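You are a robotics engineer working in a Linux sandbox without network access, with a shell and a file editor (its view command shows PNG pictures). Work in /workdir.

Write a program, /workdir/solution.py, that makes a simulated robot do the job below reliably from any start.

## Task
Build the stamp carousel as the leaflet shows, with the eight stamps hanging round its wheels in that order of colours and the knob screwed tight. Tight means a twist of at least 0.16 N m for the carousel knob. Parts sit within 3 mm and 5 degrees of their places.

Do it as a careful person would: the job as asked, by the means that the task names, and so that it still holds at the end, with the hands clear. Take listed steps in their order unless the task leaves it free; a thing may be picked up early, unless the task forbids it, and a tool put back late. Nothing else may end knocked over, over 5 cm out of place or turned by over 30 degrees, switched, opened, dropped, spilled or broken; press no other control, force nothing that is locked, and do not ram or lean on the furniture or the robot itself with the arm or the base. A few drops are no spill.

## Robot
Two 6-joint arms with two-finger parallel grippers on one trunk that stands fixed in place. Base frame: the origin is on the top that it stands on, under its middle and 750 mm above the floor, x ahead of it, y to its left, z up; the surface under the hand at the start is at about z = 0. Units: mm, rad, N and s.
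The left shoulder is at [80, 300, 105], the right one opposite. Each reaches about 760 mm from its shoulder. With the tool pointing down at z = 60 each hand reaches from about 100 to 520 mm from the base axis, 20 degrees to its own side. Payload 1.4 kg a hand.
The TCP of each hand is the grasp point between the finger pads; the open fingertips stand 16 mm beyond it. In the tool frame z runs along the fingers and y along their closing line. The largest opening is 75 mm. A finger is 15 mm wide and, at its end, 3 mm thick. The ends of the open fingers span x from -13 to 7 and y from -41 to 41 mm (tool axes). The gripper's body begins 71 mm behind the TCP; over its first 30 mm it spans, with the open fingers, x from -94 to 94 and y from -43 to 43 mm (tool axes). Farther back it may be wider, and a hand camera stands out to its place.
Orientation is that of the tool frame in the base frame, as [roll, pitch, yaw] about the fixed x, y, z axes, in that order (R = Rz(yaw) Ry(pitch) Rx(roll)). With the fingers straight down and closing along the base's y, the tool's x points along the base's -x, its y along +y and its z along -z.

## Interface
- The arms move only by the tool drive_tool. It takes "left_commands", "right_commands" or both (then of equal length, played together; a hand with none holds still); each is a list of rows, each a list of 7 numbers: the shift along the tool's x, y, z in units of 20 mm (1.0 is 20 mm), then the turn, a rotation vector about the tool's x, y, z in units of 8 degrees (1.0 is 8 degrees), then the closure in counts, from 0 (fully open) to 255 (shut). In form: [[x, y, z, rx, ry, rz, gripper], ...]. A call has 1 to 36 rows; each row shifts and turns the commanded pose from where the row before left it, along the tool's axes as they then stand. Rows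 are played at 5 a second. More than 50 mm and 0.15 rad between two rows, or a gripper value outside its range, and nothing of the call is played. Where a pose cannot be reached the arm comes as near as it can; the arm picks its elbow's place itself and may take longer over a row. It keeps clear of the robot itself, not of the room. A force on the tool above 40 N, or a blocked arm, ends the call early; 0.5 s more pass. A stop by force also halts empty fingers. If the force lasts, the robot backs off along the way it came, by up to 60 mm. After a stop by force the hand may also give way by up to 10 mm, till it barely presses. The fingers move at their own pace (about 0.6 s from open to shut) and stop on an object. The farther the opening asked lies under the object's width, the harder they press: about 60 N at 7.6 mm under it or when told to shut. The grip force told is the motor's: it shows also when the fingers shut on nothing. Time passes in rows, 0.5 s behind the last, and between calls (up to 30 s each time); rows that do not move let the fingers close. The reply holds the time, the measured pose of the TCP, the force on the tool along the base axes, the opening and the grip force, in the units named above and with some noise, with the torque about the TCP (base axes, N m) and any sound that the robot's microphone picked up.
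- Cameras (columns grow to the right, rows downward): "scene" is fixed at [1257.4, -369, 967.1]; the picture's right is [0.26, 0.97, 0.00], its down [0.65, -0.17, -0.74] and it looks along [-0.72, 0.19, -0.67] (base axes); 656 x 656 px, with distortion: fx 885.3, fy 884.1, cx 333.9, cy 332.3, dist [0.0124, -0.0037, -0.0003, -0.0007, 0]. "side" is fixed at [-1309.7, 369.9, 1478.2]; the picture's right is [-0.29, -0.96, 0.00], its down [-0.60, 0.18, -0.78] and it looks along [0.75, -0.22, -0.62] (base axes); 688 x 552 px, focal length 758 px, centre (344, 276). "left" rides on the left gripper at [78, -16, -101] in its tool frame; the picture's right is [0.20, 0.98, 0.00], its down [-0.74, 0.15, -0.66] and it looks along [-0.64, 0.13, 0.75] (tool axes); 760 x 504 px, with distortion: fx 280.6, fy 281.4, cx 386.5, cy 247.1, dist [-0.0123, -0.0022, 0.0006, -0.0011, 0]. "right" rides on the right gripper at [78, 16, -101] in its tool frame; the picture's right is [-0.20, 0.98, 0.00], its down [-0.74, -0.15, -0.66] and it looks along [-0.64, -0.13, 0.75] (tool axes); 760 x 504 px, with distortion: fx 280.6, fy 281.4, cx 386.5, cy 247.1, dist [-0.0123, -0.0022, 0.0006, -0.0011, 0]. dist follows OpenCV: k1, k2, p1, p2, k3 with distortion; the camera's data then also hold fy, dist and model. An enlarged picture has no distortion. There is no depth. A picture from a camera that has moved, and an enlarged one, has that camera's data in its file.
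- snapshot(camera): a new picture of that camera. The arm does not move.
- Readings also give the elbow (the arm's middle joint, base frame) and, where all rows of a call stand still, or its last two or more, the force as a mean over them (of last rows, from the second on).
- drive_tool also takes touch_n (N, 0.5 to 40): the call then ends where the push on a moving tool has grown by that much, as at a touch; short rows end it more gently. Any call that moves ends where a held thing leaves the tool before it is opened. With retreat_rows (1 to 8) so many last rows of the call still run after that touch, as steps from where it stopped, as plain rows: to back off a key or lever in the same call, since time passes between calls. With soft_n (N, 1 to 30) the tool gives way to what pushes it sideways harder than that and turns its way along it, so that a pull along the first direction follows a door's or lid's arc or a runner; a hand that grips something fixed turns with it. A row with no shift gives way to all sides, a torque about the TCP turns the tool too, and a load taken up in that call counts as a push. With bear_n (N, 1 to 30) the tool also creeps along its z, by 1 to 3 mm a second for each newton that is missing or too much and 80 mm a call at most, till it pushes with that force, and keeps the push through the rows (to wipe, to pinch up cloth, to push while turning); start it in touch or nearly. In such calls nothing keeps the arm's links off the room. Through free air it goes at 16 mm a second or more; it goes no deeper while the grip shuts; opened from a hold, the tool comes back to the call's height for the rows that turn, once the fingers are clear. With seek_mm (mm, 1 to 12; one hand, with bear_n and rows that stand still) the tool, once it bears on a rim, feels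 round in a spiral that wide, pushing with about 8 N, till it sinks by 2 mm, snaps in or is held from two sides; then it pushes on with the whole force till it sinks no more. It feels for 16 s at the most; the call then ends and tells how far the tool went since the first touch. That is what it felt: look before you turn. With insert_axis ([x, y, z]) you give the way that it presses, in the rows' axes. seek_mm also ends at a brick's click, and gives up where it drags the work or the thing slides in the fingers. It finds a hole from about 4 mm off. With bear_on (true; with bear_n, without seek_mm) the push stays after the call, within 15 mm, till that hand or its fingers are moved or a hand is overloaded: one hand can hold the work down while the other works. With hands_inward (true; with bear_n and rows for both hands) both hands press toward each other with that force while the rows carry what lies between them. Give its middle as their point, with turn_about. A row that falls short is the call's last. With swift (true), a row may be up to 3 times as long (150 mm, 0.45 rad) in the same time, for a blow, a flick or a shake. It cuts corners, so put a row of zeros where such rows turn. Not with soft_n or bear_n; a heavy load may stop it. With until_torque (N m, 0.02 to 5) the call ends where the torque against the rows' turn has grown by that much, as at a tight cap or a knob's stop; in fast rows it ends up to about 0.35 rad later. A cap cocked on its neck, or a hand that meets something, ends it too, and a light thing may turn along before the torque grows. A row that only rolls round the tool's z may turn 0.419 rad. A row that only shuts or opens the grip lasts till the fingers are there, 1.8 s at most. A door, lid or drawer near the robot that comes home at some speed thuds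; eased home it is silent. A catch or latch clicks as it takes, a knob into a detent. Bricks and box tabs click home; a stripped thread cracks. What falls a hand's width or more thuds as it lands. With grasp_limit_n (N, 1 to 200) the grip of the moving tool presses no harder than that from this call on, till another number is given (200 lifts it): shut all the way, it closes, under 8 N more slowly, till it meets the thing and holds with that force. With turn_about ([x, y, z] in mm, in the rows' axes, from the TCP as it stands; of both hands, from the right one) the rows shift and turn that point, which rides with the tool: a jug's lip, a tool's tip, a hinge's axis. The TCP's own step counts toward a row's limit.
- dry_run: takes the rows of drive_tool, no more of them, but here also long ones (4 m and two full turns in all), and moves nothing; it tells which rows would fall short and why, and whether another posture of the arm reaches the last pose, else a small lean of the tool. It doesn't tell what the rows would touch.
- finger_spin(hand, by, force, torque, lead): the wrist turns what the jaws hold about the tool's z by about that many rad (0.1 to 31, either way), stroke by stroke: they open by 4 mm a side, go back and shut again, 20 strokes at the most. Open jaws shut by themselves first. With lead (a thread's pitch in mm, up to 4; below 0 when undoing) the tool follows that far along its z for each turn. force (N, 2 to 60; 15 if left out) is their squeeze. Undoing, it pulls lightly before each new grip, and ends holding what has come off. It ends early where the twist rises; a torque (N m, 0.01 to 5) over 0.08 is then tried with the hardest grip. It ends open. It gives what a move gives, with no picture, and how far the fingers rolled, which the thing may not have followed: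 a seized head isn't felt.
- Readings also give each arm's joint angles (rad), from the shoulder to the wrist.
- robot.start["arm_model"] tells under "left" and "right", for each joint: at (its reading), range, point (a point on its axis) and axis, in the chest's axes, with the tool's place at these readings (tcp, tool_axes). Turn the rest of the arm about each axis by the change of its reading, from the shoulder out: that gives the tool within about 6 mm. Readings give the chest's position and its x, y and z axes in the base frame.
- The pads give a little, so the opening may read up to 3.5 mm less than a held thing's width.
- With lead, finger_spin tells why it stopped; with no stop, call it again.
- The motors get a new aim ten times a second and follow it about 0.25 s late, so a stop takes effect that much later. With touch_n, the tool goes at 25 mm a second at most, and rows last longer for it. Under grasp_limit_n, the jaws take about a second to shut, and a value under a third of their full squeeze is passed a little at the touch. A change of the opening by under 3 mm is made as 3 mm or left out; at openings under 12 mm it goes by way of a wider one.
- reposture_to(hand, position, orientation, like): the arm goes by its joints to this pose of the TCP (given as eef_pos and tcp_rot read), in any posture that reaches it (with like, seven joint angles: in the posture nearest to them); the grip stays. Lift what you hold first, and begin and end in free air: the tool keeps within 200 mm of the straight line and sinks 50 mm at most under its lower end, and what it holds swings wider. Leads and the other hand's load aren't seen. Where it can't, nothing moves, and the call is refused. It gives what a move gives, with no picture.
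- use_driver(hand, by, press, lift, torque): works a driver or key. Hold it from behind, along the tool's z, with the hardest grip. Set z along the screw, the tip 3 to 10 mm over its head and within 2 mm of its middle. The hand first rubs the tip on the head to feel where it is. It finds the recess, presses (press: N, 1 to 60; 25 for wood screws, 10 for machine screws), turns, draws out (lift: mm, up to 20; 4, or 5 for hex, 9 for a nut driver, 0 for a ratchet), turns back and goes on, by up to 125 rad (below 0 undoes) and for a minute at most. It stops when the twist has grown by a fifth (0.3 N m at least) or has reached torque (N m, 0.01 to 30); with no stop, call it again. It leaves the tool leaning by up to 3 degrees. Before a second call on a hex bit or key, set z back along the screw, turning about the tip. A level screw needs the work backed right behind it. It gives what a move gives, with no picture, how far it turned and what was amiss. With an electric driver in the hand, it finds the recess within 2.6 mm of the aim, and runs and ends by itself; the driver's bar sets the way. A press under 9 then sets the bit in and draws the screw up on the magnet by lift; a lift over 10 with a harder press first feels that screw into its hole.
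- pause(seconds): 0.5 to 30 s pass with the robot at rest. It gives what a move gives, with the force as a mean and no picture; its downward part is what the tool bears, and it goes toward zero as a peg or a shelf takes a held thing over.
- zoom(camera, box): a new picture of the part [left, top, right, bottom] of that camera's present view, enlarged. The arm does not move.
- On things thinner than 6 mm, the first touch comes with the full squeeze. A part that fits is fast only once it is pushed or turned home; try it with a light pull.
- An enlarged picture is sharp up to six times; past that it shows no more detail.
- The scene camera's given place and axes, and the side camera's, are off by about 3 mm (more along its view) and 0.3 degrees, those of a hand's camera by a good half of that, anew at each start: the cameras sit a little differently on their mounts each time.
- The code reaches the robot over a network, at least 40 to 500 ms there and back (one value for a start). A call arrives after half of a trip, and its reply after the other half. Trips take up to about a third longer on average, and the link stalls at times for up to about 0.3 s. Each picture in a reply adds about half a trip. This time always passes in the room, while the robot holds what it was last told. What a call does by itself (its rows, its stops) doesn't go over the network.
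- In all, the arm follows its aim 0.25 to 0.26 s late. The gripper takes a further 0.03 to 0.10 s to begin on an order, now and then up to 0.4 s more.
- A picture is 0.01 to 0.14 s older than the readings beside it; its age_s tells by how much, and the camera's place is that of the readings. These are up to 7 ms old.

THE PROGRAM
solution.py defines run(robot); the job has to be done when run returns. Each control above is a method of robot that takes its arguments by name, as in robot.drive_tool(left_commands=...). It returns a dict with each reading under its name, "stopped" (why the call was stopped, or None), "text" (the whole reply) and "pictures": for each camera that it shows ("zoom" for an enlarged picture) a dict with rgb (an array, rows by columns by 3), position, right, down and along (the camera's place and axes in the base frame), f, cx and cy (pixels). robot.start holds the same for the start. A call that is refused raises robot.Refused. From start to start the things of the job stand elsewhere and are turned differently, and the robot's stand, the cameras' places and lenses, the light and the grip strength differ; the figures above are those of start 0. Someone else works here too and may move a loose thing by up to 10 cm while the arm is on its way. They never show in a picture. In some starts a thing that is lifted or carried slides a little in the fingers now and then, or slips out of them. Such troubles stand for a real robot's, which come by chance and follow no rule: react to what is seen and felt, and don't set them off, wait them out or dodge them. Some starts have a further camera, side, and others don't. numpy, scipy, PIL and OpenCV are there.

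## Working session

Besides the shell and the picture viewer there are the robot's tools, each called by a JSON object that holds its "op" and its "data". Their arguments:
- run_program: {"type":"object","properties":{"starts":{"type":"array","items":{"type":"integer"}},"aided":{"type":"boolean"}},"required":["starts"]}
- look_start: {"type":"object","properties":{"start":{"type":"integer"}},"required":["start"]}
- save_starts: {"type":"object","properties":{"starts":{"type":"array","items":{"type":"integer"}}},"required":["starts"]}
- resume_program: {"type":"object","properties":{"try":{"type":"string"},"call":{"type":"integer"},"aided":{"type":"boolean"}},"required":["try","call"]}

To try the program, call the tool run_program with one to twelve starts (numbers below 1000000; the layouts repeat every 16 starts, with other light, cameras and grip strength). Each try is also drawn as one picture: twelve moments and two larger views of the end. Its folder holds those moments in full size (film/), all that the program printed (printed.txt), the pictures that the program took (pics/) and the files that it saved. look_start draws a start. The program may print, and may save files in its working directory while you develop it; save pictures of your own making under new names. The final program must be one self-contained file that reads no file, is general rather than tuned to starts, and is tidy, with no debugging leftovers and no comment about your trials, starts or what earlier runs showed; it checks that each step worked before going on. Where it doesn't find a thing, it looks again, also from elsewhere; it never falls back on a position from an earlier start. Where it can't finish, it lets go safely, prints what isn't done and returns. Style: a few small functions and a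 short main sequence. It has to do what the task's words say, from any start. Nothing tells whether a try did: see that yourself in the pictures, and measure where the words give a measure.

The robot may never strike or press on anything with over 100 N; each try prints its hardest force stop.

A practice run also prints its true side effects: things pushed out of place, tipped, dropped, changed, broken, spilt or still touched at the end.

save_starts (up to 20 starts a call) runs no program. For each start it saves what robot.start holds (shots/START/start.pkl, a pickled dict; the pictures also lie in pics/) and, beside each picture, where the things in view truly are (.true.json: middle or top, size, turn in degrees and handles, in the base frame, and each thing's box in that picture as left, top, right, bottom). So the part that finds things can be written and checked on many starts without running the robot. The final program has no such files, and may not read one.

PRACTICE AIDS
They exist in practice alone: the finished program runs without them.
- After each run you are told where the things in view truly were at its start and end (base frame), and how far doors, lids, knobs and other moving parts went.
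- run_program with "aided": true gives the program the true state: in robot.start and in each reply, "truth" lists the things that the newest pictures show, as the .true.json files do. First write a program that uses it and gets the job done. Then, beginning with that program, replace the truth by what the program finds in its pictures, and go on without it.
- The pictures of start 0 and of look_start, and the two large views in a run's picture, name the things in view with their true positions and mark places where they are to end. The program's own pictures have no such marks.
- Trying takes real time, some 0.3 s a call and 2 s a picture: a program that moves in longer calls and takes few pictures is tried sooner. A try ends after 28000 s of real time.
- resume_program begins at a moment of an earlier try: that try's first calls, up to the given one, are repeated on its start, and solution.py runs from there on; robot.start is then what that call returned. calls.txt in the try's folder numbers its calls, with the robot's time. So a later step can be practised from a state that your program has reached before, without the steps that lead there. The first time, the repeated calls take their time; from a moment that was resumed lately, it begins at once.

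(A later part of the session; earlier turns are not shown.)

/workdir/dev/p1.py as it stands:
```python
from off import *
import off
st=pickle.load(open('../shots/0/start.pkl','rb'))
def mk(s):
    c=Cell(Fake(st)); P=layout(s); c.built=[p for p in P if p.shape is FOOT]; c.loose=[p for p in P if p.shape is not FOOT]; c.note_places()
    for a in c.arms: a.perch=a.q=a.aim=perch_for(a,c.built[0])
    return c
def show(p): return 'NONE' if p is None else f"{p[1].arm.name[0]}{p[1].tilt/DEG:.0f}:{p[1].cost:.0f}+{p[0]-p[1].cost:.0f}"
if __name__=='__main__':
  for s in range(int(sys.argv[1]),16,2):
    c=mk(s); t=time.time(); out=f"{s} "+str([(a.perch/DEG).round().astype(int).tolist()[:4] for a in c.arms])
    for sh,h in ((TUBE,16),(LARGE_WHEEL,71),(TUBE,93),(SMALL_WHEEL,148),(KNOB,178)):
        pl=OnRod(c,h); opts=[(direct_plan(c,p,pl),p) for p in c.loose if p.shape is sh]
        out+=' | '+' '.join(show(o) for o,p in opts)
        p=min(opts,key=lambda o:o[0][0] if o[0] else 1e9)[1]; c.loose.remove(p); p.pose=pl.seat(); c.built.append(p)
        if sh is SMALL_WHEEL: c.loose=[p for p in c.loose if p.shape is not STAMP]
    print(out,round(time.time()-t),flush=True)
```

View /tmp/m.png

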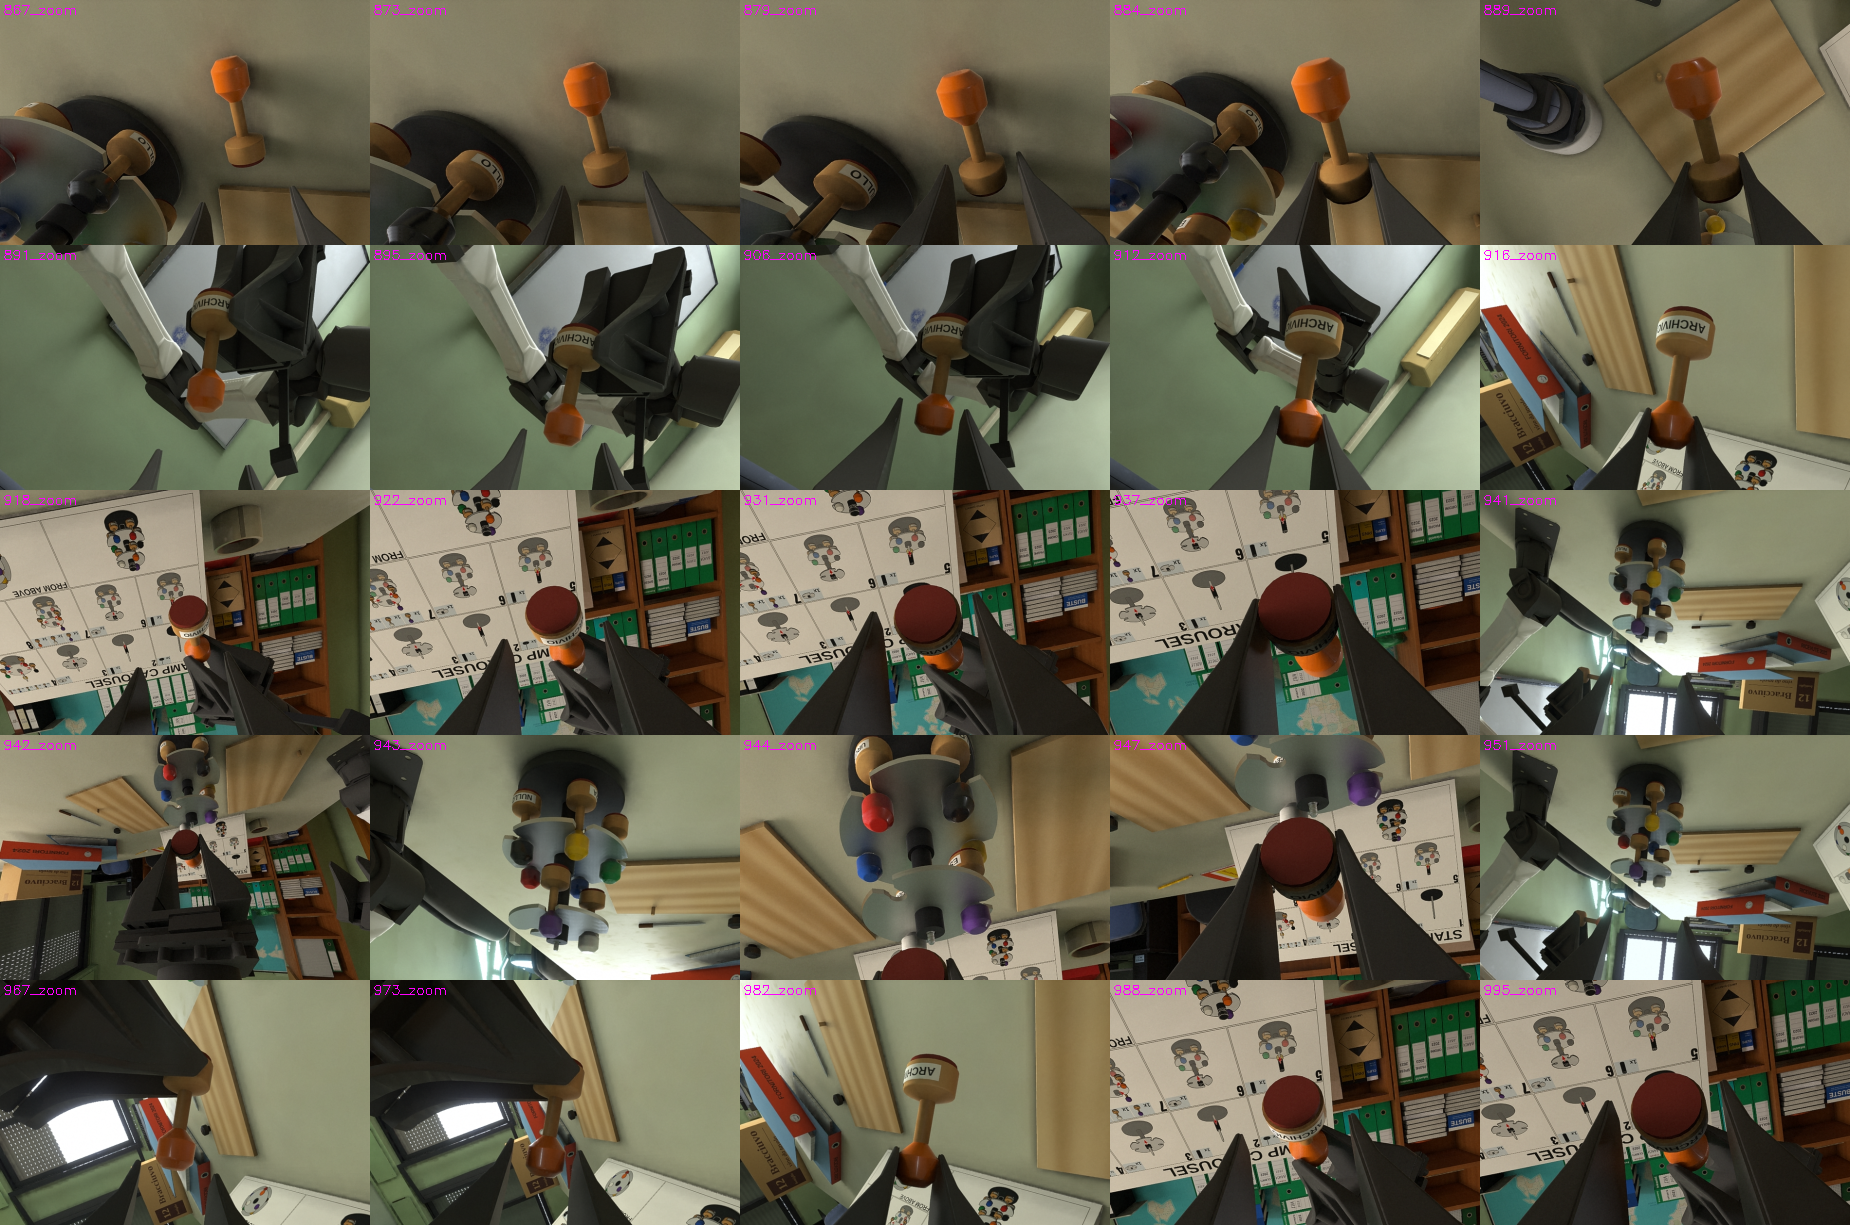

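```bash
cd /workdir && cat dev/mc0.py; cat dev/off.py | head -60; nproc; free -m | head -2
```

```text
from p1 import *
os.makedirs('/workdir/mc',exist_ok=True)
for s in map(int,sys.argv[1:]):
    c=mk(s); os.chdir('/workdir/mc'); lead=None; order=[]
    for a in c.arms: a.reply={'time':0}
    def do(jobs):
        plan = cheapest((*plan, part, place) for part, place in jobs if (plan := plan_for(c, part, place)))
        _,g,p,pl=plan; turn=pl.plan(g,g.held(p))[1] if p.shape.slots else 0
        save_state(c,f"{s}_{len(c.built)}"); order.append((len(c.built),p.name,c.loose.index(p),g.arm.name))
        c.loose.remove(p); c.taken.append(copy(p)); p.pose=spun(pl.seat(),turn); c.built.append(p)
    for base, wheel, names in TIERS:
        for shape, height in ((TUBE, base), (wheel, base + 55)):
            do([(p, OnRod(c, height, slot_over=lead if shape.slots else None)) for p in c.loose if p.shape is shape])
        c.slots|=slots_for(c, c.built[-1], names, lead)
        for _ in names: do([(p, c.slots[p.name]) for p in c.loose if p.name in names])
        lead,=c.fitted(names[0])
    do([(p,OnRod(c,KNOB_CAUGHT,twirl=18*DEG)) for p in c.loose])
    pickle.dump(order,open(f'order_{s}.pkl','wb')); print(s,order,flush=True); os.chdir('/workdir/dev')
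import sys,glob,json,os
os.environ['OMP_NUM_THREADS']=os.environ['OPENBLAS_NUM_THREADS']='1'
for f in sorted(glob.glob('/workdir/src/*.py')): exec(compile(open(f).read(),f,'exec'))
cv2.setNumThreads(1)
NAMES=dict(void='black',draft='yellow',checked='green',shipped='blue',urgent='red',export='purple',received='white',filed='orange')
def true_parts(things):
    out=[]
    for t in things:
        n=t['name']; sh={'carousel foot':FOOT,'spacer tube':TUBE,'large stamp wheel':LARGE_WHEEL,'small stamp wheel':SMALL_WHEEL,'carousel knob':KNOB}.get(n,STAMP if n.endswith('stamp') else None)
        if sh is None: continue
        R=rot((t['yaw']-90*bool(sh.slots))*DEG*Z)@rot(-t['tilt']*DEG*X)
        out.append(Part(sh,frame(R,t['centre']-R[:,2]*sh.height/2),NAMES.get(n.split()[0],sh.name)))
    return out
def layout(s):
    th={}
    for f in glob.glob(f'/workdir/shots/{s%16}/pics/*.true.json'):
        for t in json.load(open(f))['things']: th[(t['name'],tuple(t['centre']))]=t
    return true_parts(th.values())
class Fake:
    def __init__(s,st): s.start=st
    def drive_tool(s,**k): return s.start
    def zoom(s,camera,box): return {'pictures':{'zoom':s.start['pictures'][camera]}}
def load(run):
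    st,log=pickle.load(open(run+'/log.pkl','rb'))
    for e in log: e['pic']['rgb']=cv2.imdecode(e['pic']['rgb'],1)
    arms={n:Arm(Fake(st),n) for n in SIDES}
    arms['left'].other,arms['right'].other=arms['right'],arms['left']
    return arms,log
def view_of(arms,e):
    for a,q in zip(arms.values(),e['qs']): a.q=q
    a=arms[e['arm']]; return a.view(e['pic'])
def sheet(ims,cols,w,out='/tmp/m.jpg'):
    ims=[cv2.resize(i,(w,int(i.shape[0]*w/i.shape[1])),interpolation=cv2.INTER_AREA) for i in ims]; h=max(i.shape[0] for i in ims)
    S=np.zeros((h*-(-len(ims)//cols),w*cols,3),np.uint8)
    for k,i in enumerate(ims): S[k//cols*h:k//cols*h+i.shape[0],k%cols*w:k%cols*w+w]=i
    cv2.imwrite(out,S,[1,88])
def debug(*a,**k): pass
def calibrated(run):
    arms,log=load(run); obs=pickle.load(open('/workdir/dev/feet2.pkl','rb'))[run]
    place=calibrate(list(arms.values()),[(arms[n],qs[n=='right'],p) for n,qs,p,s in obs if s>.7])
    P=layout(int(run.split('start')[1])); F=[p for p in P if p.shape is FOOT][0]
    d=place-F.pose[:3,3]
    return [view_of(arms,e) for e in log if e['tag']=='survey'],[p.moved(frame(p=d)) for p in P]
RUNS=[r[:-8] for r in sorted(glob.glob('../runs/01[12]*/log.pkl'))]
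def crop(v,p,parts=(),size=150,w=60):
    im=draw(v,list(parts)); u=v.px(p.middle()); r=w*v.f/v.depth(p.middle()); k=size/2/r
    return cv2.warpAffine(im,np.array([[-k,0,size/2+k*u[0]],[0,-k,size/2+k*u[1]]]),(size,size))
class Replay:
    """Hands out the saved zoom pictures of a run from a call on."""
    def __init__(s,run,call):
        s.last={}; zs=[int(l.split()[0]) for l in open(run+'/calls.txt') if l.strip().endswith('zoom')]
        fs=sorted(glob.glob(run+'/pics/*_zoom.png'),key=lambda f:int(os.path.basename(f).split('_')[0]))
        s.files=[f[:-4] for z,f in zip(zs[-len(fs):],fs) if z>=call]
    def zoom(s,camera,box):
        f=s.files.pop(0)
        p=json.load(open(f+'.json')); p['rgb']=cv2.imread(f+'.png')[...,::-1].copy(); return {'pictures':{'zoom':p}}
def state_calls(run):
    return {l.split()[2]:int(l.split()[4]) for l in open(run+'/debug.txt') if l.startswith('=== state')}
2
               total        used        free      shared  buff/cache   available
Mem:            3984         392        3376          13         493        3592
```

```bash
cd /workdir && cmp solution.py /tmp/solution_066.py && echo same && wc -l src/*.py && cat src/60_plan.py
```

```text
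same
    98 src/10_geometry.py
    97 src/20_body.py
   179 src/30_shapes.py
   241 src/40_vision.py
   174 src/45_find.py
   201 src/50_arm.py
    34 src/55_calibrate.py
   354 src/60_plan.py
   277 src/70_see.py
   203 src/80_act.py
   120 src/85_knob.py
   136 src/90_main.py
    78 src/99_debug.py
  2192 total
# ---------------------------------------------------------------- planning

BOARD = 8           # height of the boards that the parts stand on


class Cell:
    """What stands where: the arms, the parts on the carousel (its foot first) and the loose ones."""

    def __init__(self, robot):
        self.arms = [Arm(robot, name) for name in SIDES]
        self.arms[0].other, self.arms[1].other = self.arms[::-1]
        self.built, self.loose = [], []
        self.taken = []         # the parts as they stood when they were picked up
        self.tried = []         # the tool poses of the grasps tried since a part was last fitted
        self.visited = [[60, 340], [60, -340], [-30, 0]]
        self.survey_turns = cycle((0, 0.2, -0.2, 0.1, -0.1))
        self.slots = {}         # for each stamp's colour, where it is to hang

    def fitted(self, name):
        return [part for part in self.built if part.name == name]

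    def holder(self):
        return next((arm for arm in self.arms if arm.held), None)

    def note_places(self):
        """Widens the work area to all parts; outside it stand the leaflet and other unknown things."""
        self.visited += [part.middle()[:2] + min(part.shape.radius, 40) * level(a)[:2]
                         for part in self.built + self.loose for a in np.arange(8) * np.pi / 4]


class Space:
    """The free space of one arm, with the other arm in a given posture."""

    def __init__(self, cell, arm, without=(), other_at=None):
        self.arm = arm
        self.parts = [p for p in cell.built + cell.loose if p not in without]
        self.blocks = np.vstack([STANDS, *(p.cylinders() for p in self.parts)])
        self.other = arm.other.balls(*(other_at or (arm.other.q, arm.other.gap)))
        self.sides = ConvexHull(cell.visited).equations

    def room(self, q, gap, held=None, floor=BOARD):
        """The least distance from the arm and what it holds to anything else."""
        balls = self.arm.balls(q, gap)
        if held is not None:
            balls = np.vstack([balls, held.moved(self.arm.pose(q)).balls()])
        low = balls[:, 2] - balls[:, 3]
        outside = (balls[:, :2] @ self.sides[:, :2].T + self.sides[:, 2]).max(1) + balls[:, 3]
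        from_shoulder = norm(balls[:, :2] - shoulder_axis(self.arm.side)[:2], axis=1) + balls[:, 3]
        known = np.maximum(35 + 0.4 * low - outside, np.minimum(low - 130, 260 + 0.4 * low - from_shoulder)).min()
        known = max(known, 12 * np.exp(min(known - 12, 0) / 45))
        fingers = 2 * len(FINGER)
        above = min(3 * (low[:fingers].min() - floor) + 3, low[fingers:].min() - 16 - min(floor, 0))
        return min(known, above, gaps_to(balls, self.blocks).min(), gap_between(balls, self.other))

    def cost(self, stops, floor=BOARD):
        """How awkward it is to pass through the stops (pose, gap, held); infinite where it can't be done."""
        postures = []
        for pose, _, _ in stops:
            postures.append(self.arm.joints(pose, 0.02))
            if postures[-1] is None:
                return np.inf
        postures = np.array(postures)
        room = np.inf
        for q, (_, gap, held) in zip(postures, stops):
            room = min(room, self.room(q, gap, held, floor))
            if room < 2:
                return np.inf
        slack = min((postures - LOW).min(), (HIGH - postures).min(), (postures[:, 2].min() - 0.2) / 4)
        self.least = room, slack  # DEBUG
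        return 100 / min(room, 30) + 0.4 / min(slack, 0.3) + (postures[:, 4:] ** 2).sum(1).max()

    def route(self, goal, gap, held=None):
        """Postures that lead to the goal with the most room, backing off and drawing the arm in as far as it helps."""
        arm, start = self.arm, self.arm.aim

        @cache
        def leg(a, b):
            path = np.linspace(a, b, int(abs(np.subtract(b, a)).max() / 0.05) + 2)
            near_end = np.minimum(abs(path - start).max(1), abs(path - goal).max(1))
            return min(self.room(q, gap, held) + max(0, 20 - 80 * d) for q, d in zip(path, near_end)), len(path)

        def rating(stops):
            rooms, lengths = zip(*(leg(tuple(a), tuple(b)) for a, b in zip(stops, stops[1:])))
            return min(*rooms, 35) - 0.04 * sum(lengths), min(rooms)

        def way_out(q):
            vias = [arm.joints(backed(shifted(arm.pose(q), up * Z), back), 0.02)
                    for up, back in product((0, 50, 110), (0, 50, 100))]
            vias += [q - [*turns, 0, 0, 0] for turns in product((-0.15, 0, 0.15), (0, 0.17), (0, 0.25))]
            vias = [q] + [via for via in vias if via is not None and arm.allows(via, 0)]
            return max(([q, via, np.r_[q[0], AWAY[1:]]] for via in vias), key=rating)[1:]

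        stops = [start, goal]
        if rating(stops)[1] < 35:
            vias = way_out(start) + way_out(goal)[::-1]
            stops = max(([start, *compress(vias, used), goal] for used in product((0, 1), repeat=4)), key=rating)
        debug("route", self.arm.name, len(stops) - 1, rating(stops)[1])  # DEBUG
        if rating(stops)[1] < 5:
            raise Trouble("no free way for the arm")
        return stops[1:]


@dataclass
class Grasp:
    """How a hand takes a part: at which of its holds, tilted from its axis and turned about it."""
    arm: Arm
    hold: Hold
    tilt: float
    turn: float = 0
    cramped: bool = False       # for want of room or reach: by the fingertips, and with shorter ways in and out
    roll: float = 0             # a rolled hand reaches farther, but its hold is only good for bringing the part nearer
    cost: float = 0

    def pose(self, part):
        x, y, depth = self.hold.on_pads
        at_axis = spun(part.pose, self.turn) @ tool(self.hold.height * Z, 0, self.tilt)
        return spun(at_axis, self.roll) @ frame(p=(-x, -y, -max(depth, 12 * self.cramped)))

    def stand_off(self):
        """How far behind the grasp the hand begins its approach."""
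        return 55 if self.cramped else 80

    def held(self, part):
        return part.moved(inv(self.pose(part)))

    def width(self):
        return self.hold.width

    def opening(self):
        return self.hold.width + self.hold.spare

    def stops(self, part):
        return [(backed(self.pose(part), way), self.opening(), None) for way in np.linspace(0, self.stand_off(), 4)]

    def fits(self, part):
        """Whether the shut fingers keep off the part's wider pieces."""
        wider = [c for c in self.held(part).cylinders() if c[6] > self.width() / 2 + 1]
        return not wider or gaps_to(hand_balls(self.arm.side, self.width()), np.array(wider)).min() > 0.5

    def suits(self, place):
        """Whether the part in the fingers can be fitted as it is held."""
        held = self.arm.held
        return self.hold == held.shape.holds[0] and 0 <= self.tilt < 65 * DEG and place.plan(self, held)

    def lifts(self, pose, part, others):
        """The way on with the part: at first up if it stands, as it may be on a peg, and away from what it touches."""
        if part.upright():
            ways = ((12, 0), (27, 0), (60, 60)) if self.cramped else ((15, 0), (35, 0), (75, 40))
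        else:
            ways = ((8, 5), (10, 30), (10, self.stand_off() - 10))
        stamps = [p for p in others if p.shape is STAMP and part.shape.slots]
        touched = [p for p in stamps if norm(p.at(15) - part.at(0)) < part.shape.radius + 22]
        away = sum(unit((part.middle() - p.middle()) * [1, 1, 0]) for p in touched)
        return [backed(shifted(pose, up * (Z + 0.7 * away)), back) for up, back in ways]


def pick_cost(space, grasp, part):
    """How awkward it is to take the part from the table so; a hidden part or a makeshift grasp costs more."""
    pose = grasp.pose(part)
    if pose[2, 2] > -0.4:
        return np.inf
    _, low, high = grasp.lifts(pose, part, space.parts)
    held = grasp.held(part)
    lifts = [(low, grasp.width(), held if part.upright() and not grasp.cramped else None), (high, grasp.width(), held)]
    cost = space.cost(grasp.stops(part) + lifts, part.floor())
    if np.isfinite(cost):
        eye = (backed(pose, 35) @ grasp.arm.mount)[:3, 3]
        cost += 8 * np.any([other.hides(part.spine(), eye) for other in space.parts], axis=0).mean()
        cost += 3 * max(0, 4 - grasp.arm.told_room(pose))
    return cost + 15 * grasp.cramped


def table_grasps(cell, part, hold, tilts, rolls=(0,)):
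    """The grasps by which an arm can lift the part, cheapest first; those that were tried before cost more."""
    turns = np.arange(0, 360, 10) * DEG
    if part.lying():
        turns = bearing(part.pose[2]) + np.add.outer((0, 180), range(-24, 25, 8)).ravel() * DEG
    found = []
    for cramped in (False, True):
        finer = (0, 1.7 * DEG, 3.3 * DEG) if cramped and part.upright() else (0,)
        for arm in cell.arms:
            space = Space(cell, arm, [part], (arm.other.away, OPEN))
            styles = (Grasp(arm, hold, tilt + more, 2 * more, cramped, roll)
                      for tilt, more, roll in product(tilts, finer, rolls))
            for grasp in (replace(s, turn=s.turn + turn) for s in styles if s.fits(part) for turn in turns):
                if (worn := sum(likeness(grasp.pose(part), pose) for pose in cell.tried)) < 1.5:
                    grasp.cost = pick_cost(space, grasp, part) + 20 * worn
                    found += [grasp] if np.isfinite(grasp.cost) else []
        if len(found) > 15:
            break
    return sorted(found, key=lambda g: g.cost)


def ranked(options):
    """Those of the (cost, ...) that can be done, cheapest first."""
    return sorted((option for option in options if np.isfinite(option[0])), key=lambda option: option[0])


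def cheapest(options):
    return next(iter(ranked(options)), None)


class OnRod:
    """The place of a part that goes over the rod and comes to rest at a height."""
    tilts = np.arange(15, 61, 5) * DEG

    def __init__(self, cell, height, twirl=0.0, slot_over=None):
        self.cell, self.height = cell, height
        self.twirl = twirl              # the hand must be free to twirl the part so far
        self.slot_over = slot_over      # a wheel is turned, if it can be, so that a slot lies over this stamp

    def at(self, height):
        return backed(self.cell.built[0].pose, -height)

    def seat(self):
        return self.at(self.height)

    def plan(self, grasp, held):
        """(cost, turn about the rod) for a part held so."""
        space = Space(self.cell, grasp.arm, self.cell.built[:1], (grasp.arm.other.perch, OPEN))

        def cost(turn):
            high = spun(self.at(ROD_TOP + 25), turn) @ inv(held.pose)
            lows = [spun(self.at(max(ROD_TOP - 10, self.height)), turn + more) @ inv(held.pose)
                    for more in {-self.twirl, self.twirl}]
            stops = [(backed(low, way), grasp.opening(), None) for low in lows for way in (0, 50)]
            return space.cost([(high, grasp.width(), held), *stops]) + 4 * grasp.tilt

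        if self.slot_over:
            first = bearing(apply(inv(self.seat()), self.slot_over.middle()))
            turns = first + np.linspace(0, 2 * np.pi, held.shape.slots, endpoint=False)
            if plan := cheapest((cost(turn) - 40, turn) for turn in turns):
                return plan
        return cheapest((cost(turn), turn) for turn in np.arange(0, 360, 10) * DEG)


class InSlot:
    """The place of a stamp in one of a wheel's slots."""
    tilts = np.arange(0, 51, 10) * DEG

    def __init__(self, cell, wheel, slot):
        self.cell, self.wheel, self.slot = cell, wheel, slot

    def at(self, out, up):
        mouth = spun(self.wheel.pose, 2 * np.pi * self.slot / self.wheel.shape.slots)
        return mouth @ frame(p=(self.wheel.shape.radius - 18 + out, 0, DISC - 46.4 + up))

    def seat(self):
        return self.at(0, 0)

    def plan(self, grasp, held):
        """(cost, turn about the stamp's axis) for a stamp held so."""
        space = Space(self.cell, grasp.arm, (), (grasp.arm.other.perch, OPEN))

        def cost(turn):
            inside, *entering, before = (spun(self.at(*way), turn) @ inv(held.pose)
                                         for way in ((0, 8), (15, 8), (30, 8), (50, 15)))
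            way_in = [(pose, grasp.width(), None) for pose in entering] + [(before, grasp.width(), held)]
            way_out = [(backed(inside, way), grasp.width() + 10, None) for way in (0, 30, 60)]
            return space.cost(way_out + way_in)

        return cheapest((cost(turn), turn) for turn in np.arange(0, 360, 10) * DEG)


def direct_plan(cell, part, place):
    """(cost, grasp) by which one arm takes the part from the table to its place."""
    if not part.upright():
        return None
    best = {}
    for grasp in table_grasps(cell, part, part.shape.holds[0], place.tilts):
        best.setdefault((grasp.arm.name, grasp.tilt, grasp.turn if part.shape.slots else 0), grasp)
    plans = [(grasp, place.plan(grasp, grasp.held(part))) for grasp in best.values()]
    return cheapest((grasp.cost + plan[0], grasp) for grasp, plan in plans if plan)


def meetings(cell, giving, part):
    """Poses of the part in which the giving arm can hold out its free end, with their costs."""
    space = Space(cell, giving.arm, [part], (giving.arm.other.perch, OPEN))
    slopes = (-55, -90, -125) if giving.hold == part.shape.holds[0] else (15, 55, 90)
    found = []
    for x, y, z, slope, aside in product((200, 280), (-50, 50), (170, 250), slopes, (-35, 0, 35)):
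        R = rot((aside - 90 * giving.arm.side) * DEG * Z) @ rot(slope * DEG * Y)
        for turn in np.arange(0, 360, 30) * DEG:
            shown = Part(part.shape, spun(frame(R, (x, y, z)), turn))
            pose = giving.pose(shown)
            stops = [(pose, giving.opening(), giving.held(part)), (backed(pose, 60), giving.opening(), None)]
            found.append((space.cost(stops) + z / 100, shown))
    return ranked(found)


def takings(cell, giving, part, place):
    """(cost, grasp) of the other arm's best ways to hold the part: to fit it or, by its other end, to hand it back."""
    taker, holds = giving.arm.other, part.shape.holds
    if giving.hold != holds[0]:
        grasps = [Grasp(taker, holds[0], tilt) for tilt in place.tilts]
        plans = [place.plan(grasp, grasp.held(part)) for grasp in grasps]
    else:
        grasps = [Grasp(taker, hold, tilt * DEG) for hold in holds[1:2] for tilt in (-140, -115, 105, 120)]
        plans = [grasp.fits(part) and handover_plan(cell, grasp, part, place) for grasp in grasps]
    return ranked((plan[0], grasp) for plan, grasp in zip(plans, grasps) if plan)[:3]


def handover_plan(cell, giving, part, place):
    """(cost, where the part is shown, grasp) by which the other arm takes it over on the way to its place."""
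    uses, options = takings(cell, giving, part, place), []
    for cost, shown in meetings(cell, giving, part)[:60] if uses else ():
        space = Space(cell, giving.arm.other, [part], (giving.arm.joints(giving.pose(shown)), giving.width() + 4))
        for (use, grasp), turn in product(uses, np.arange(0, 360, 30) * DEG):
            taking = replace(grasp, turn=turn)
            sight = np.linspace((taking.pose(shown) @ taking.arm.mount)[:3, 3], shown.at(taking.hold.height), 12)[:-2]
            hidden = np.clip(12 - gap_between(np.c_[sight, np.zeros(len(sight))], space.other), 0, 15)
            options.append((cost + use + space.cost(taking.stops(shown)) + hidden, shown, taking))
    return cheapest(options)


def indirect_plan(cell, part, place, holds):
    """(cost, grasp) by which one arm takes a part at one of these holds to hand it over."""
    tilts = np.arange(-180, 180, 5) * DEG
    grasps = [grasp for hold in holds for grasp in table_grasps(cell, part, hold, tilts)]
    tried = {}
    for giving in sorted(grasps, key=lambda g: g.cost):
        if tried.setdefault((giving.arm.name, giving.hold, giving.tilt // (30 * DEG)), giving) is giving:
            if plan := handover_plan(cell, giving, part, place):
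                return giving.cost + plan[0], giving


def far_plan(cell, part):
    """(cost, grasp) by which an arm gets at a standing part that is otherwise beyond its reach."""
    tilts, rolls = np.arange(45, 61, 5) * DEG, np.array([-42, -28, 28, 42]) * DEG
    grasps = table_grasps(cell, part, part.shape.holds[0], tilts, rolls) if part.upright() else []
    return cheapest((grasp.cost + 100, grasp) for grasp in grasps)


def plan_for(cell, part, place):
    """(cost, grasp) for taking the part to its place, or None."""
    holds = part.shape.holds
    return (direct_plan(cell, part, place) or indirect_plan(cell, part, place, holds[1:])
            or indirect_plan(cell, part, place, holds[:1]) or far_plan(cell, part))


def vantage(arm, point, heading, back):
    """A posture that aims the tool down at the point from about that far back, or None."""
    for more, height, nearer in product(range(0, 30, 3), (260, 300), (0, 30, 60)):
        tilt = np.arctan2(back - nearer, height) + more * DEG
        q = arm.joints(tool(point - (back - nearer) * level(heading) + height * Z, heading, tilt), 0.05)
        if q is not None:
            return q


def perch_for(arm, foot):
    """A drawn-in posture from which the arm's camera watches the carousel."""
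    way = foot.at(0) - shoulder_axis(arm.side)
    postures = [np.array([bearing(way), -42 * DEG, 102 * DEG, pitch, 0, 0]) for pitch in np.arange(50, 86, 2) * DEG]
    return max(postures, key=lambda q: unit(foot.at(0) - arm.pose(q)[:3, 3]) @ arm.pose(q)[:3, 2])
```

```bash
cd /workdir && cat src/90_main.py && cat src/80_act.py
```

```text
# ---------------------------------------------------------------- the job

# The leaflet's two tiers: the height at which the tube stands, the wheel, and its stamps counter-clockwise from above.
# The first stamp of the upper tier hangs over the first of the lower one.
TIERS = ((18, LARGE_WHEEL, ("red", "blue", "green", "yellow", "black")),
         (95, SMALL_WHEEL, ("orange", "white", "purple")))


def slots_for(cell, wheel, names, first_over):
    """Gives the stamps, in their order, the slots in which they are easiest to hang; the first best over a stamp."""
    slots = [InSlot(cell, wheel, k) for k in range(len(names))]

    def cost(stamp, slot):
        crowded = copy(cell)
        crowded.loose = [part for part in cell.loose if part is stamp or part.name not in names]
        crowded.built = cell.built + [Part(STAMP, other.seat()) for other in slots if other is not slot]
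        return (plan_for(crowded, stamp, InSlot(crowded, wheel, slot.slot)) or [1000])[0]

    def rating(given):
        aside = first_over and norm((given[names[0]].seat()[:3, 3] - first_over.at(0))[:2]) > 25
        return sum(cost(p, given[p.name]) for p in cell.loose if p.name in given) + (300 if aside else 0)

    return min((dict(zip(names, slots[k:] + slots[:k])) for k in range(len(names))), key=rating)


def fit_part(cell, places, put):
    """Brings one part to the place under its name, and sees that it stays there."""
    arm = cell.holder() or fetch(cell, places)
    place = places[arm.held.name]
    for _ in range(2):
        if not arm.grasp.suits(place):
            arm = hand_over(cell, arm, place)
    part = put(cell, arm, place)
    cell.built.append(part)
    cell.tried = []
    arm.glide(backed(arm.goal, 55))
    slack = 2.5 if part.shape is STAMP else 4
    doubtful = misplaced(cell, arm, [part], slack)
    travel(cell, arm, arm.perch)
    if doubtful and misplaced(cell, arm, [part], slack):
        raise Trouble(f"{part.name}: not to be seen in its place")
    straighten(cell)
    save_state(cell, f"{len(cell.built):02d}")  # DEBUG


def inspect(cell):
    """Sees that all the stamps still hang in their slots."""
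    doubtful = [part for part in cell.built if part.shape is STAMP]
    for arm in cell.arms:
        if not (doubtful := misplaced(cell, arm, doubtful)):
            return
    raise Trouble(f"{', '.join(part.name for part in doubtful)}: no longer to be seen in place")


def build(cell):
    """Takes those of the leaflet's steps that are still to be done."""
    first_below = None
    for tier, (base, wheel, names) in enumerate(TIERS):
        if len(cell.fitted(TUBE.name)) == tier:
            fit_part(cell, {TUBE.name: OnRod(cell, base)}, thread)
        if not cell.fitted(wheel.name):
            fit_part(cell, {wheel.name: OnRod(cell, base + TUBE.height, slot_over=first_below)}, thread)
        if names[0] not in cell.slots:
            cell.slots |= slots_for(cell, *cell.fitted(wheel.name), names, first_below)
        while empty := {name: cell.slots[name] for name in names if not cell.fitted(name)}:
            fit_part(cell, empty, hang)
        first_below, = cell.fitted(names[0])
    if not cell.fitted(KNOB.name):
        fit_part(cell, {KNOB.name: OnRod(cell, KNOB_CAUGHT, twirl=18 * DEG)}, catch_thread)
    screw_down(cell)
    inspect(cell)


def withdraw(cell):
    """Takes the arms back to their perches."""
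    for arm in sorted(cell.arms, key=lambda arm: -abs(arm.aim - arm.perch).max()):
        if not arm.held:
            arm.grip(max(arm.opening, 40))
        travel(cell, arm, arm.perch)


def recover(cell, afresh):
    """After trouble: looks again at everything. A held part is kept, unless it has to be taken afresh."""
    withdraw(cell)
    may_be_gone = [part for part in cell.built[1:] if part.shape is STAMP or part is cell.built[-1]]
    find_carousel(cell, may_be_gone)
    if arm := cell.holder():
        if look_at_load(arm, 5) > 0.45 and not afresh:
            return
        put_down(cell, arm)
    doubtful = misplaced(cell, cell.arms[1], may_be_gone, slack=np.inf)
    cell.built = [part for part in cell.built if part not in doubtful]
    survey(cell, panoramas(cell))
    for part in doubtful:
        if sum(p.name == part.name for p in cell.built + cell.loose) < (2 if part.shape is TUBE else 1):
            cell.built.append(part)


def persist(cell):
    """Builds the carousel, and tries again after trouble till one step has failed too often."""
    failures = Counter()
    while True:
        try:
            if failures:
                recover(cell, failures[len(cell.built)] % 2 == 0)
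            return build(cell)
        except Trouble as trouble:
            print("Trouble:", trouble)
            debug("TROUBLE", trouble, cell.arms[0].robot.calls)  # DEBUG
            save_state(cell, f"trouble{sum(failures.values())}")  # DEBUG
            failures[len(cell.built)] += 1
            if failures[len(cell.built)] > 6:
                raise


def give_up(cell, reason):
    """Lets go of what is held, takes the arms away and tells what is not done."""
    missing = Counter([TUBE.name, TUBE.name, LARGE_WHEEL.name, SMALL_WHEEL.name, *COLOURS, KNOB.name])
    missing -= Counter(part.name for part in cell.built)
    print(f"Not done ({reason}). Not fitted: {', '.join(missing.elements()) or 'nothing'}. The knob may not be tight.")
    with suppress(Trouble):
        if cell.holder():
            put_down(cell, cell.holder())
        withdraw(cell)


def run(robot):
    robot = Counted(robot)  # DEBUG
    cell = Cell(robot)
    try:
        survey(cell, get_bearings(cell))
        save_state(cell, "01")  # DEBUG
        persist(cell)
        print("The carousel is built and its knob is tight.")
    except (Trouble, robot.Refused) as reason:
        give_up(cell, reason)
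# ---------------------------------------------------------------- handling the parts

def draw_near(cell, grasp, part):
    """Brings the open hand to where its approach begins, and looks."""
    arm = grasp.arm
    arm.opening = grasp.opening()
    travel(cell, arm, arm.joints(backed(grasp.pose(part), grasp.stand_off())))
    spot(cell, arm, part, 6)


def take(cell, grasp, part):
    """Brings the fingers round the part, looking on the way, and shuts them."""
    arm = grasp.arm
    arm.glide(backed(grasp.pose(part), 0.8 * grasp.stand_off()))
    with arm.way_out(arm.goal, opening=grasp.opening()):
        arm.creep(backed(grasp.pose(part), 32), step=14, tolerance=3)
        spot(cell, arm, part, 2.5)
        arm.creep(grasp.pose(part), step=6, tolerance=1)
        spot(cell, arm, part, 1.5)
        arm.touch_up(grasp.pose(part))
        arm.grip(0, grasp.hold.squeeze)
        debug("gripped", arm.name, arm.gap, grasp.width(), arm.reply[arm.name + "_gripper_force"], "off", apply(inv(arm.pose()), grasp.pose(part)[:3, 3]))  # DEBUG
        if not -5 < arm.gap - grasp.width() < (6 if grasp.roll else 2.5):
            raise Trouble("the fingers did not shut on the part")
    held = part.moved(inv(arm.pose()))
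    arm.held, arm.grasp = held.moved(frame(p=-held.at(grasp.hold.height)[1] * Y)), grasp


def can_reach(cell, arm, poses, gap):
    """Whether the robot's own check lets the arm go to the first pose, and on through the others."""
    stops = [arm.joints(pose, -0.02) for pose in poses]
    if any(q is None for q in stops):
        return False
    return arm.can_pass(Space(cell, arm).route(stops[0], gap, arm.held) + stops[1:])


def can_take(cell, grasp, part):
    pose = grasp.pose(part)
    poses = backed(pose, grasp.stand_off()), backed(pose, -3), grasp.lifts(pose, part, cell.loose)[-1]
    return can_reach(cell, grasp.arm, poses, grasp.opening())


def pick(cell, grasp, part):
    """Whether the part is lifted; seen from near by, the grasp may turn out not to suit it."""
    arm, other = grasp.arm, grasp.arm.other
    swept = np.vstack([arm.balls(arm.joints(pose), OPEN) for pose, _, _ in grasp.stops(part)])
    if gap_between(swept, other.balls(other.q, OPEN)) < 70:
        travel(cell, other, other.away)
    if not can_take(cell, grasp, part):
        return False
    axis = part.pose[:3, 2]
    draw_near(cell, grasp, part)
    if (axis @ part.pose[:3, 2] < 0.9 or pick_cost(Space(cell, arm, [part]), grasp, part) > grasp.cost + 20
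            or not can_take(cell, grasp, part)):
        return False
    take(cell, grasp, part)
    for pose, step in zip(grasp.lifts(arm.goal, part, cell.loose), (4, 7, 15)):
        arm.glide(pose, step=step)
    cell.loose.remove(part)
    cell.taken.append(part)
    look_at_load(arm)
    return True


def post_watch(cell, arm):
    """Brings the other arm back to its perch."""
    if abs(arm.other.aim - arm.other.perch).max() > 0.01:
        travel(cell, arm, arm.perch)
        travel(cell, arm.other, arm.other.perch)


def let_go(arm, spare=10):
    arm.grip(arm.grasp.width() + spare)
    part, arm.held = arm.load()[0], None
    return part


def hand_over(cell, giver, place):
    """Passes the held part to the other arm, which takes it by its other end."""
    travel(cell, giver, giver.perch)
    plan = handover_plan(cell, giver.grasp, giver.load()[0], place)
    if not plan:
        raise Trouble("no way to hand the part over")
    _, shown, taking = plan
    travel(cell, giver, giver.joints(giver.grasp.pose(shown)))
    look_at_load(giver)
    part = giver.load()[0]
    draw_near(cell, taking, part)
    take(cell, taking, part)
    let_go(giver)
    giver.glide(backed(giver.goal, 60))
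    taking.arm.glide(backed(taking.arm.goal, 30))
    travel(cell, giver, giver.perch)
    look_at_load(taking.arm)
    return taking.arm


def turn_at(arm, place):
    """How the held part is best turned at its place."""
    if not (plan := place.plan(arm.grasp, arm.held)):
        raise Trouble("the part's place is out of reach")
    return plan[1]


def thread(cell, arm, place):
    """Puts the held part over the rod's threaded end, from where it slides down by itself."""
    turn = turn_at(arm, place)

    def over(height):
        return spun(place.at(ROD_TOP + height), turn) @ inv(arm.held.pose)

    travel(cell, arm, arm.joints(over(25)))
    with arm.way_out(over(25)):
        for look in range(14):
            measure(cell, arm, place.at(ROD_TOP)[:3, 3], 1.5 if look else 4)
            *aside, height = apply(inv(place.at(ROD_TOP)), arm.load()[0].at(0))
            debug("over the rod", np.array([*aside, height]), (inv(place.at(0)) @ arm.load()[0].pose)[:2, 2] / DEG)  # DEBUG
            if height < -5 and norm(aside) < 2.5:
                held, part = arm.held, let_go(arm, 4)
                arm.grip(0)
                if arm.gap < arm.grasp.width() - 5:
                    break
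                debug("STUCK on the rod", arm.gap)  # DEBUG
                arm.held = held
                arm.glide(over(0))
            elif height < 8 and norm(aside) < (min(1.1 + 0.15 * look, 1.8) if height > -2 else 2.5):
                arm.creep(over(-8), step=3, tolerance=9, gain=np.array([0.8, 0.8, 0.3]))
            else:
                arm.creep(over(4), step=5, tolerance=0.7)
        else:
            raise Trouble("the part does not go over the rod")
    arm.grip(arm.grasp.opening())
    return replace(part, pose=spun(place.seat(), bearing((inv(place.seat()) @ part.pose)[:, 0])))


def hang(cell, arm, place):
    """Slides the held stamp into its slot and lowers it into the seat."""
    turn = turn_at(arm, place)

    def at(out, up):
        return spun(place.at(out, up), turn) @ inv(arm.held.pose)

    travel(cell, arm, arm.joints(at(50, 15)))
    with arm.way_out(at(50, 13)):
        for out, reach in ((29, 4), (19, 1.5)):
            measure(cell, arm, place.at(0, 46)[:3, 3], reach)
            debug("before the slot", apply(inv(place.seat()), arm.load()[0].at(40)) - 40 * Z)  # DEBUG
            arm.creep(at(out, 8), step=5, tolerance=0.8)
        arm.creep(at(10, 8), step=4, tolerance=9)
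        for _ in range(3):
            arm.creep(at(0, 7), step=3.5, tolerance=1.5, gain=0.5)
            measure(cell, arm, place.at(0, 46)[:3, 3])
            out, aside, _ = apply(inv(place.seat()), arm.load()[0].at(40))
            debug("in the slot", out, aside, _ - 40, arm.miss())  # DEBUG
            if -3.5 < out < 1.5 and abs(aside) < 3:
                break
        else:
            raise Trouble("the stamp did not go into its slot")
        arm.creep(at(0, 2), step=3, tolerance=2, gain=0.5)
    return replace(let_go(arm), pose=place.seat())


def put_down(cell, arm):
    """Sets the held part down, upright or as it lay, where it or another was taken from (tubes stand on pegs)."""
    space, options, last = Space(cell, arm), [], cell.taken[-1]
    sites = [part.site() for part in cell.taken if part.shape is not TUBE or part is last]
    stances = (np.eye(4), 0), (shifted(last.pose, -last.site()), 20)
    for site, turn, (stance, cost) in product(sites, np.arange(0, 360, 20) * DEG, stances):
        pose = frame(rot(turn * Z), site) @ stance @ inv(arm.held.pose)
        way_out = [(backed(pose, way), arm.grasp.opening(), None) for way in (0, 50)]
        options.append((cost + space.cost([(shifted(pose, 30 * Z), arm.gap, arm.held), *way_out], site[2]), pose))
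    for _, pose in ranked(options):
        if can_reach(cell, arm, (shifted(pose, 30 * Z), shifted(pose, -10 * Z), backed(pose, 50)), arm.gap):
            break
    else:
        raise Trouble("no place to put the part down")
    travel(cell, arm, arm.joints(shifted(pose, 30 * Z)))
    arm.creep(shifted(pose, -3 * Z), tolerance=9, gain=np.array([0.8, 0.8, 0.3]))
    cell.loose.append(let_go(arm))
    arm.glide(backed(arm.goal, 50))
    travel(cell, arm, arm.perch)


def fetch(cell, places):
    """Picks up the handiest of the loose parts that have a place under their name; returns the arm that holds it."""
    for _ in range(30):
        wanted = [part for part in cell.loose if part.name in places]
        plan = cheapest((*plan, part) for part in wanted if (plan := plan_for(cell, part, places[part.name])))
        if not plan:
            cell.tried = []
            raise Trouble(f"{', '.join(places)}: not to be {'reached' if wanted else 'seen'}")
        _, grasp, part = plan
        debug("plan", part.name, plan[0], grasp.arm.name, (grasp.hold.height, grasp.hold.width), grasp.tilt / DEG, grasp.turn / DEG, grasp.cramped)  # DEBUG
        cell.tried.append(grasp.pose(part))
        if not pick(cell, grasp, part):
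            debug("REFUSED")  # DEBUG
            travel(cell, grasp.arm, grasp.arm.perch)
        post_watch(cell, grasp.arm)
        if cell.holder() and not grasp.roll:
            return grasp.arm
        if cell.holder():
            put_down(cell, grasp.arm)
    raise Trouble("no grasp suits the part")
```

```bash
cd /workdir && ls && ls -d */ | head -50 && cat dev/endcheck.py && cat dev/mc0.py && cat dev/p1.py
```

```text
build.py
dev
mc
pics
runs
shots
solution.py
src
start0
dev/
mc/
pics/
runs/
shots/
src/
start0/
import sys,numpy as np
# foot, large wheel(xy,yaw), red,blue,green,yellow,black, small wheel(xy,yaw), orange,white,purple
def check(name,foot,lw,low,sw,up):
    out=[]
    for (x,y,yaw),st,R in ((lw,low,52),(sw,up,38)):
        n=len(st); v=np.array(st,float)-[x,y]; a=np.degrees(np.arctan2(v[:,1],v[:,0]))
        steps=np.diff(np.r_[a,a[0]])%360
        a0=np.degrees(np.angle(np.mean(np.exp(1j*np.radians(a-np.arange(n)*360/n)))))
        ideal=R*np.c_[np.cos(np.radians(a0+np.arange(n)*360/n)),np.sin(np.radians(a0+np.arange(n)*360/n))]
        out.append(f"ccw steps {steps.round().astype(int)} worst off {np.linalg.norm(v-ideal,axis=1).max():.1f} mm, wheel off axis {np.hypot(x-foot[0],y-foot[1]):.1f} first at {a0:.0f}")
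    print(name,' | '.join(out))
from p1 import *
os.makedirs('/workdir/mc',exist_ok=True)
for s in map(int,sys.argv[1:]):
    c=mk(s); os.chdir('/workdir/mc'); lead=None; order=[]
    for a in c.arms: a.reply={'time':0}
    def do(jobs):
        plan = cheapest((*plan, part, place) for part, place in jobs if (plan := plan_for(c, part, place)))
        _,g,p,pl=plan; turn=pl.plan(g,g.held(p))[1] if p.shape.slots else 0
        save_state(c,f"{s}_{len(c.built)}"); order.append((len(c.built),p.name,c.loose.index(p),g.arm.name))
        c.loose.remove(p); c.taken.append(copy(p)); p.pose=spun(pl.seat(),turn); c.built.append(p)
    for base, wheel, names in TIERS:
        for shape, height in ((TUBE, base), (wheel, base + 55)):
            do([(p, OnRod(c, height, slot_over=lead if shape.slots else None)) for p in c.loose if p.shape is shape])
        c.slots|=slots_for(c, c.built[-1], names, lead)
        for _ in names: do([(p, c.slots[p.name]) for p in c.loose if p.name in names])
        lead,=c.fitted(names[0])
    do([(p,OnRod(c,KNOB_CAUGHT,twirl=18*DEG)) for p in c.loose])
    pickle.dump(order,open(f'order_{s}.pkl','wb')); print(s,order,flush=True); os.chdir('/workdir/dev')
from off import *
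import off
st=pickle.load(open('../shots/0/start.pkl','rb'))
def mk(s):
    c=Cell(Fake(st)); P=layout(s); c.built=[p for p in P if p.shape is FOOT]; c.loose=[p for p in P if p.shape is not FOOT]; c.note_places()
    for a in c.arms: a.perch=a.q=a.aim=perch_for(a,c.built[0])
    return c
def show(p): return 'NONE' if p is None else f"{p[1].arm.name[0]}{p[1].tilt/DEG:.0f}:{p[1].cost:.0f}+{p[0]-p[1].cost:.0f}"
if __name__=='__main__':
  for s in range(int(sys.argv[1]),16,2):
    c=mk(s); t=time.time(); out=f"{s} "+str([(a.perch/DEG).round().astype(int).tolist()[:4] for a in c.arms])
    for sh,h in ((TUBE,16),(LARGE_WHEEL,71),(TUBE,93),(SMALL_WHEEL,148),(KNOB,178)):
        pl=OnRod(c,h); opts=[(direct_plan(c,p,pl),p) for p in c.loose if p.shape is sh]
        out+=' | '+' '.join(show(o) for o,p in opts)
        p=min(opts,key=lambda o:o[0][0] if o[0] else 1e9)[1]; c.loose.remove(p); p.pose=pl.seat(); c.built.append(p)
        if sh is SMALL_WHEEL: c.loose=[p for p in c.loose if p.shape is not STAMP]
    print(out,round(time.time()-t),flush=True)
```

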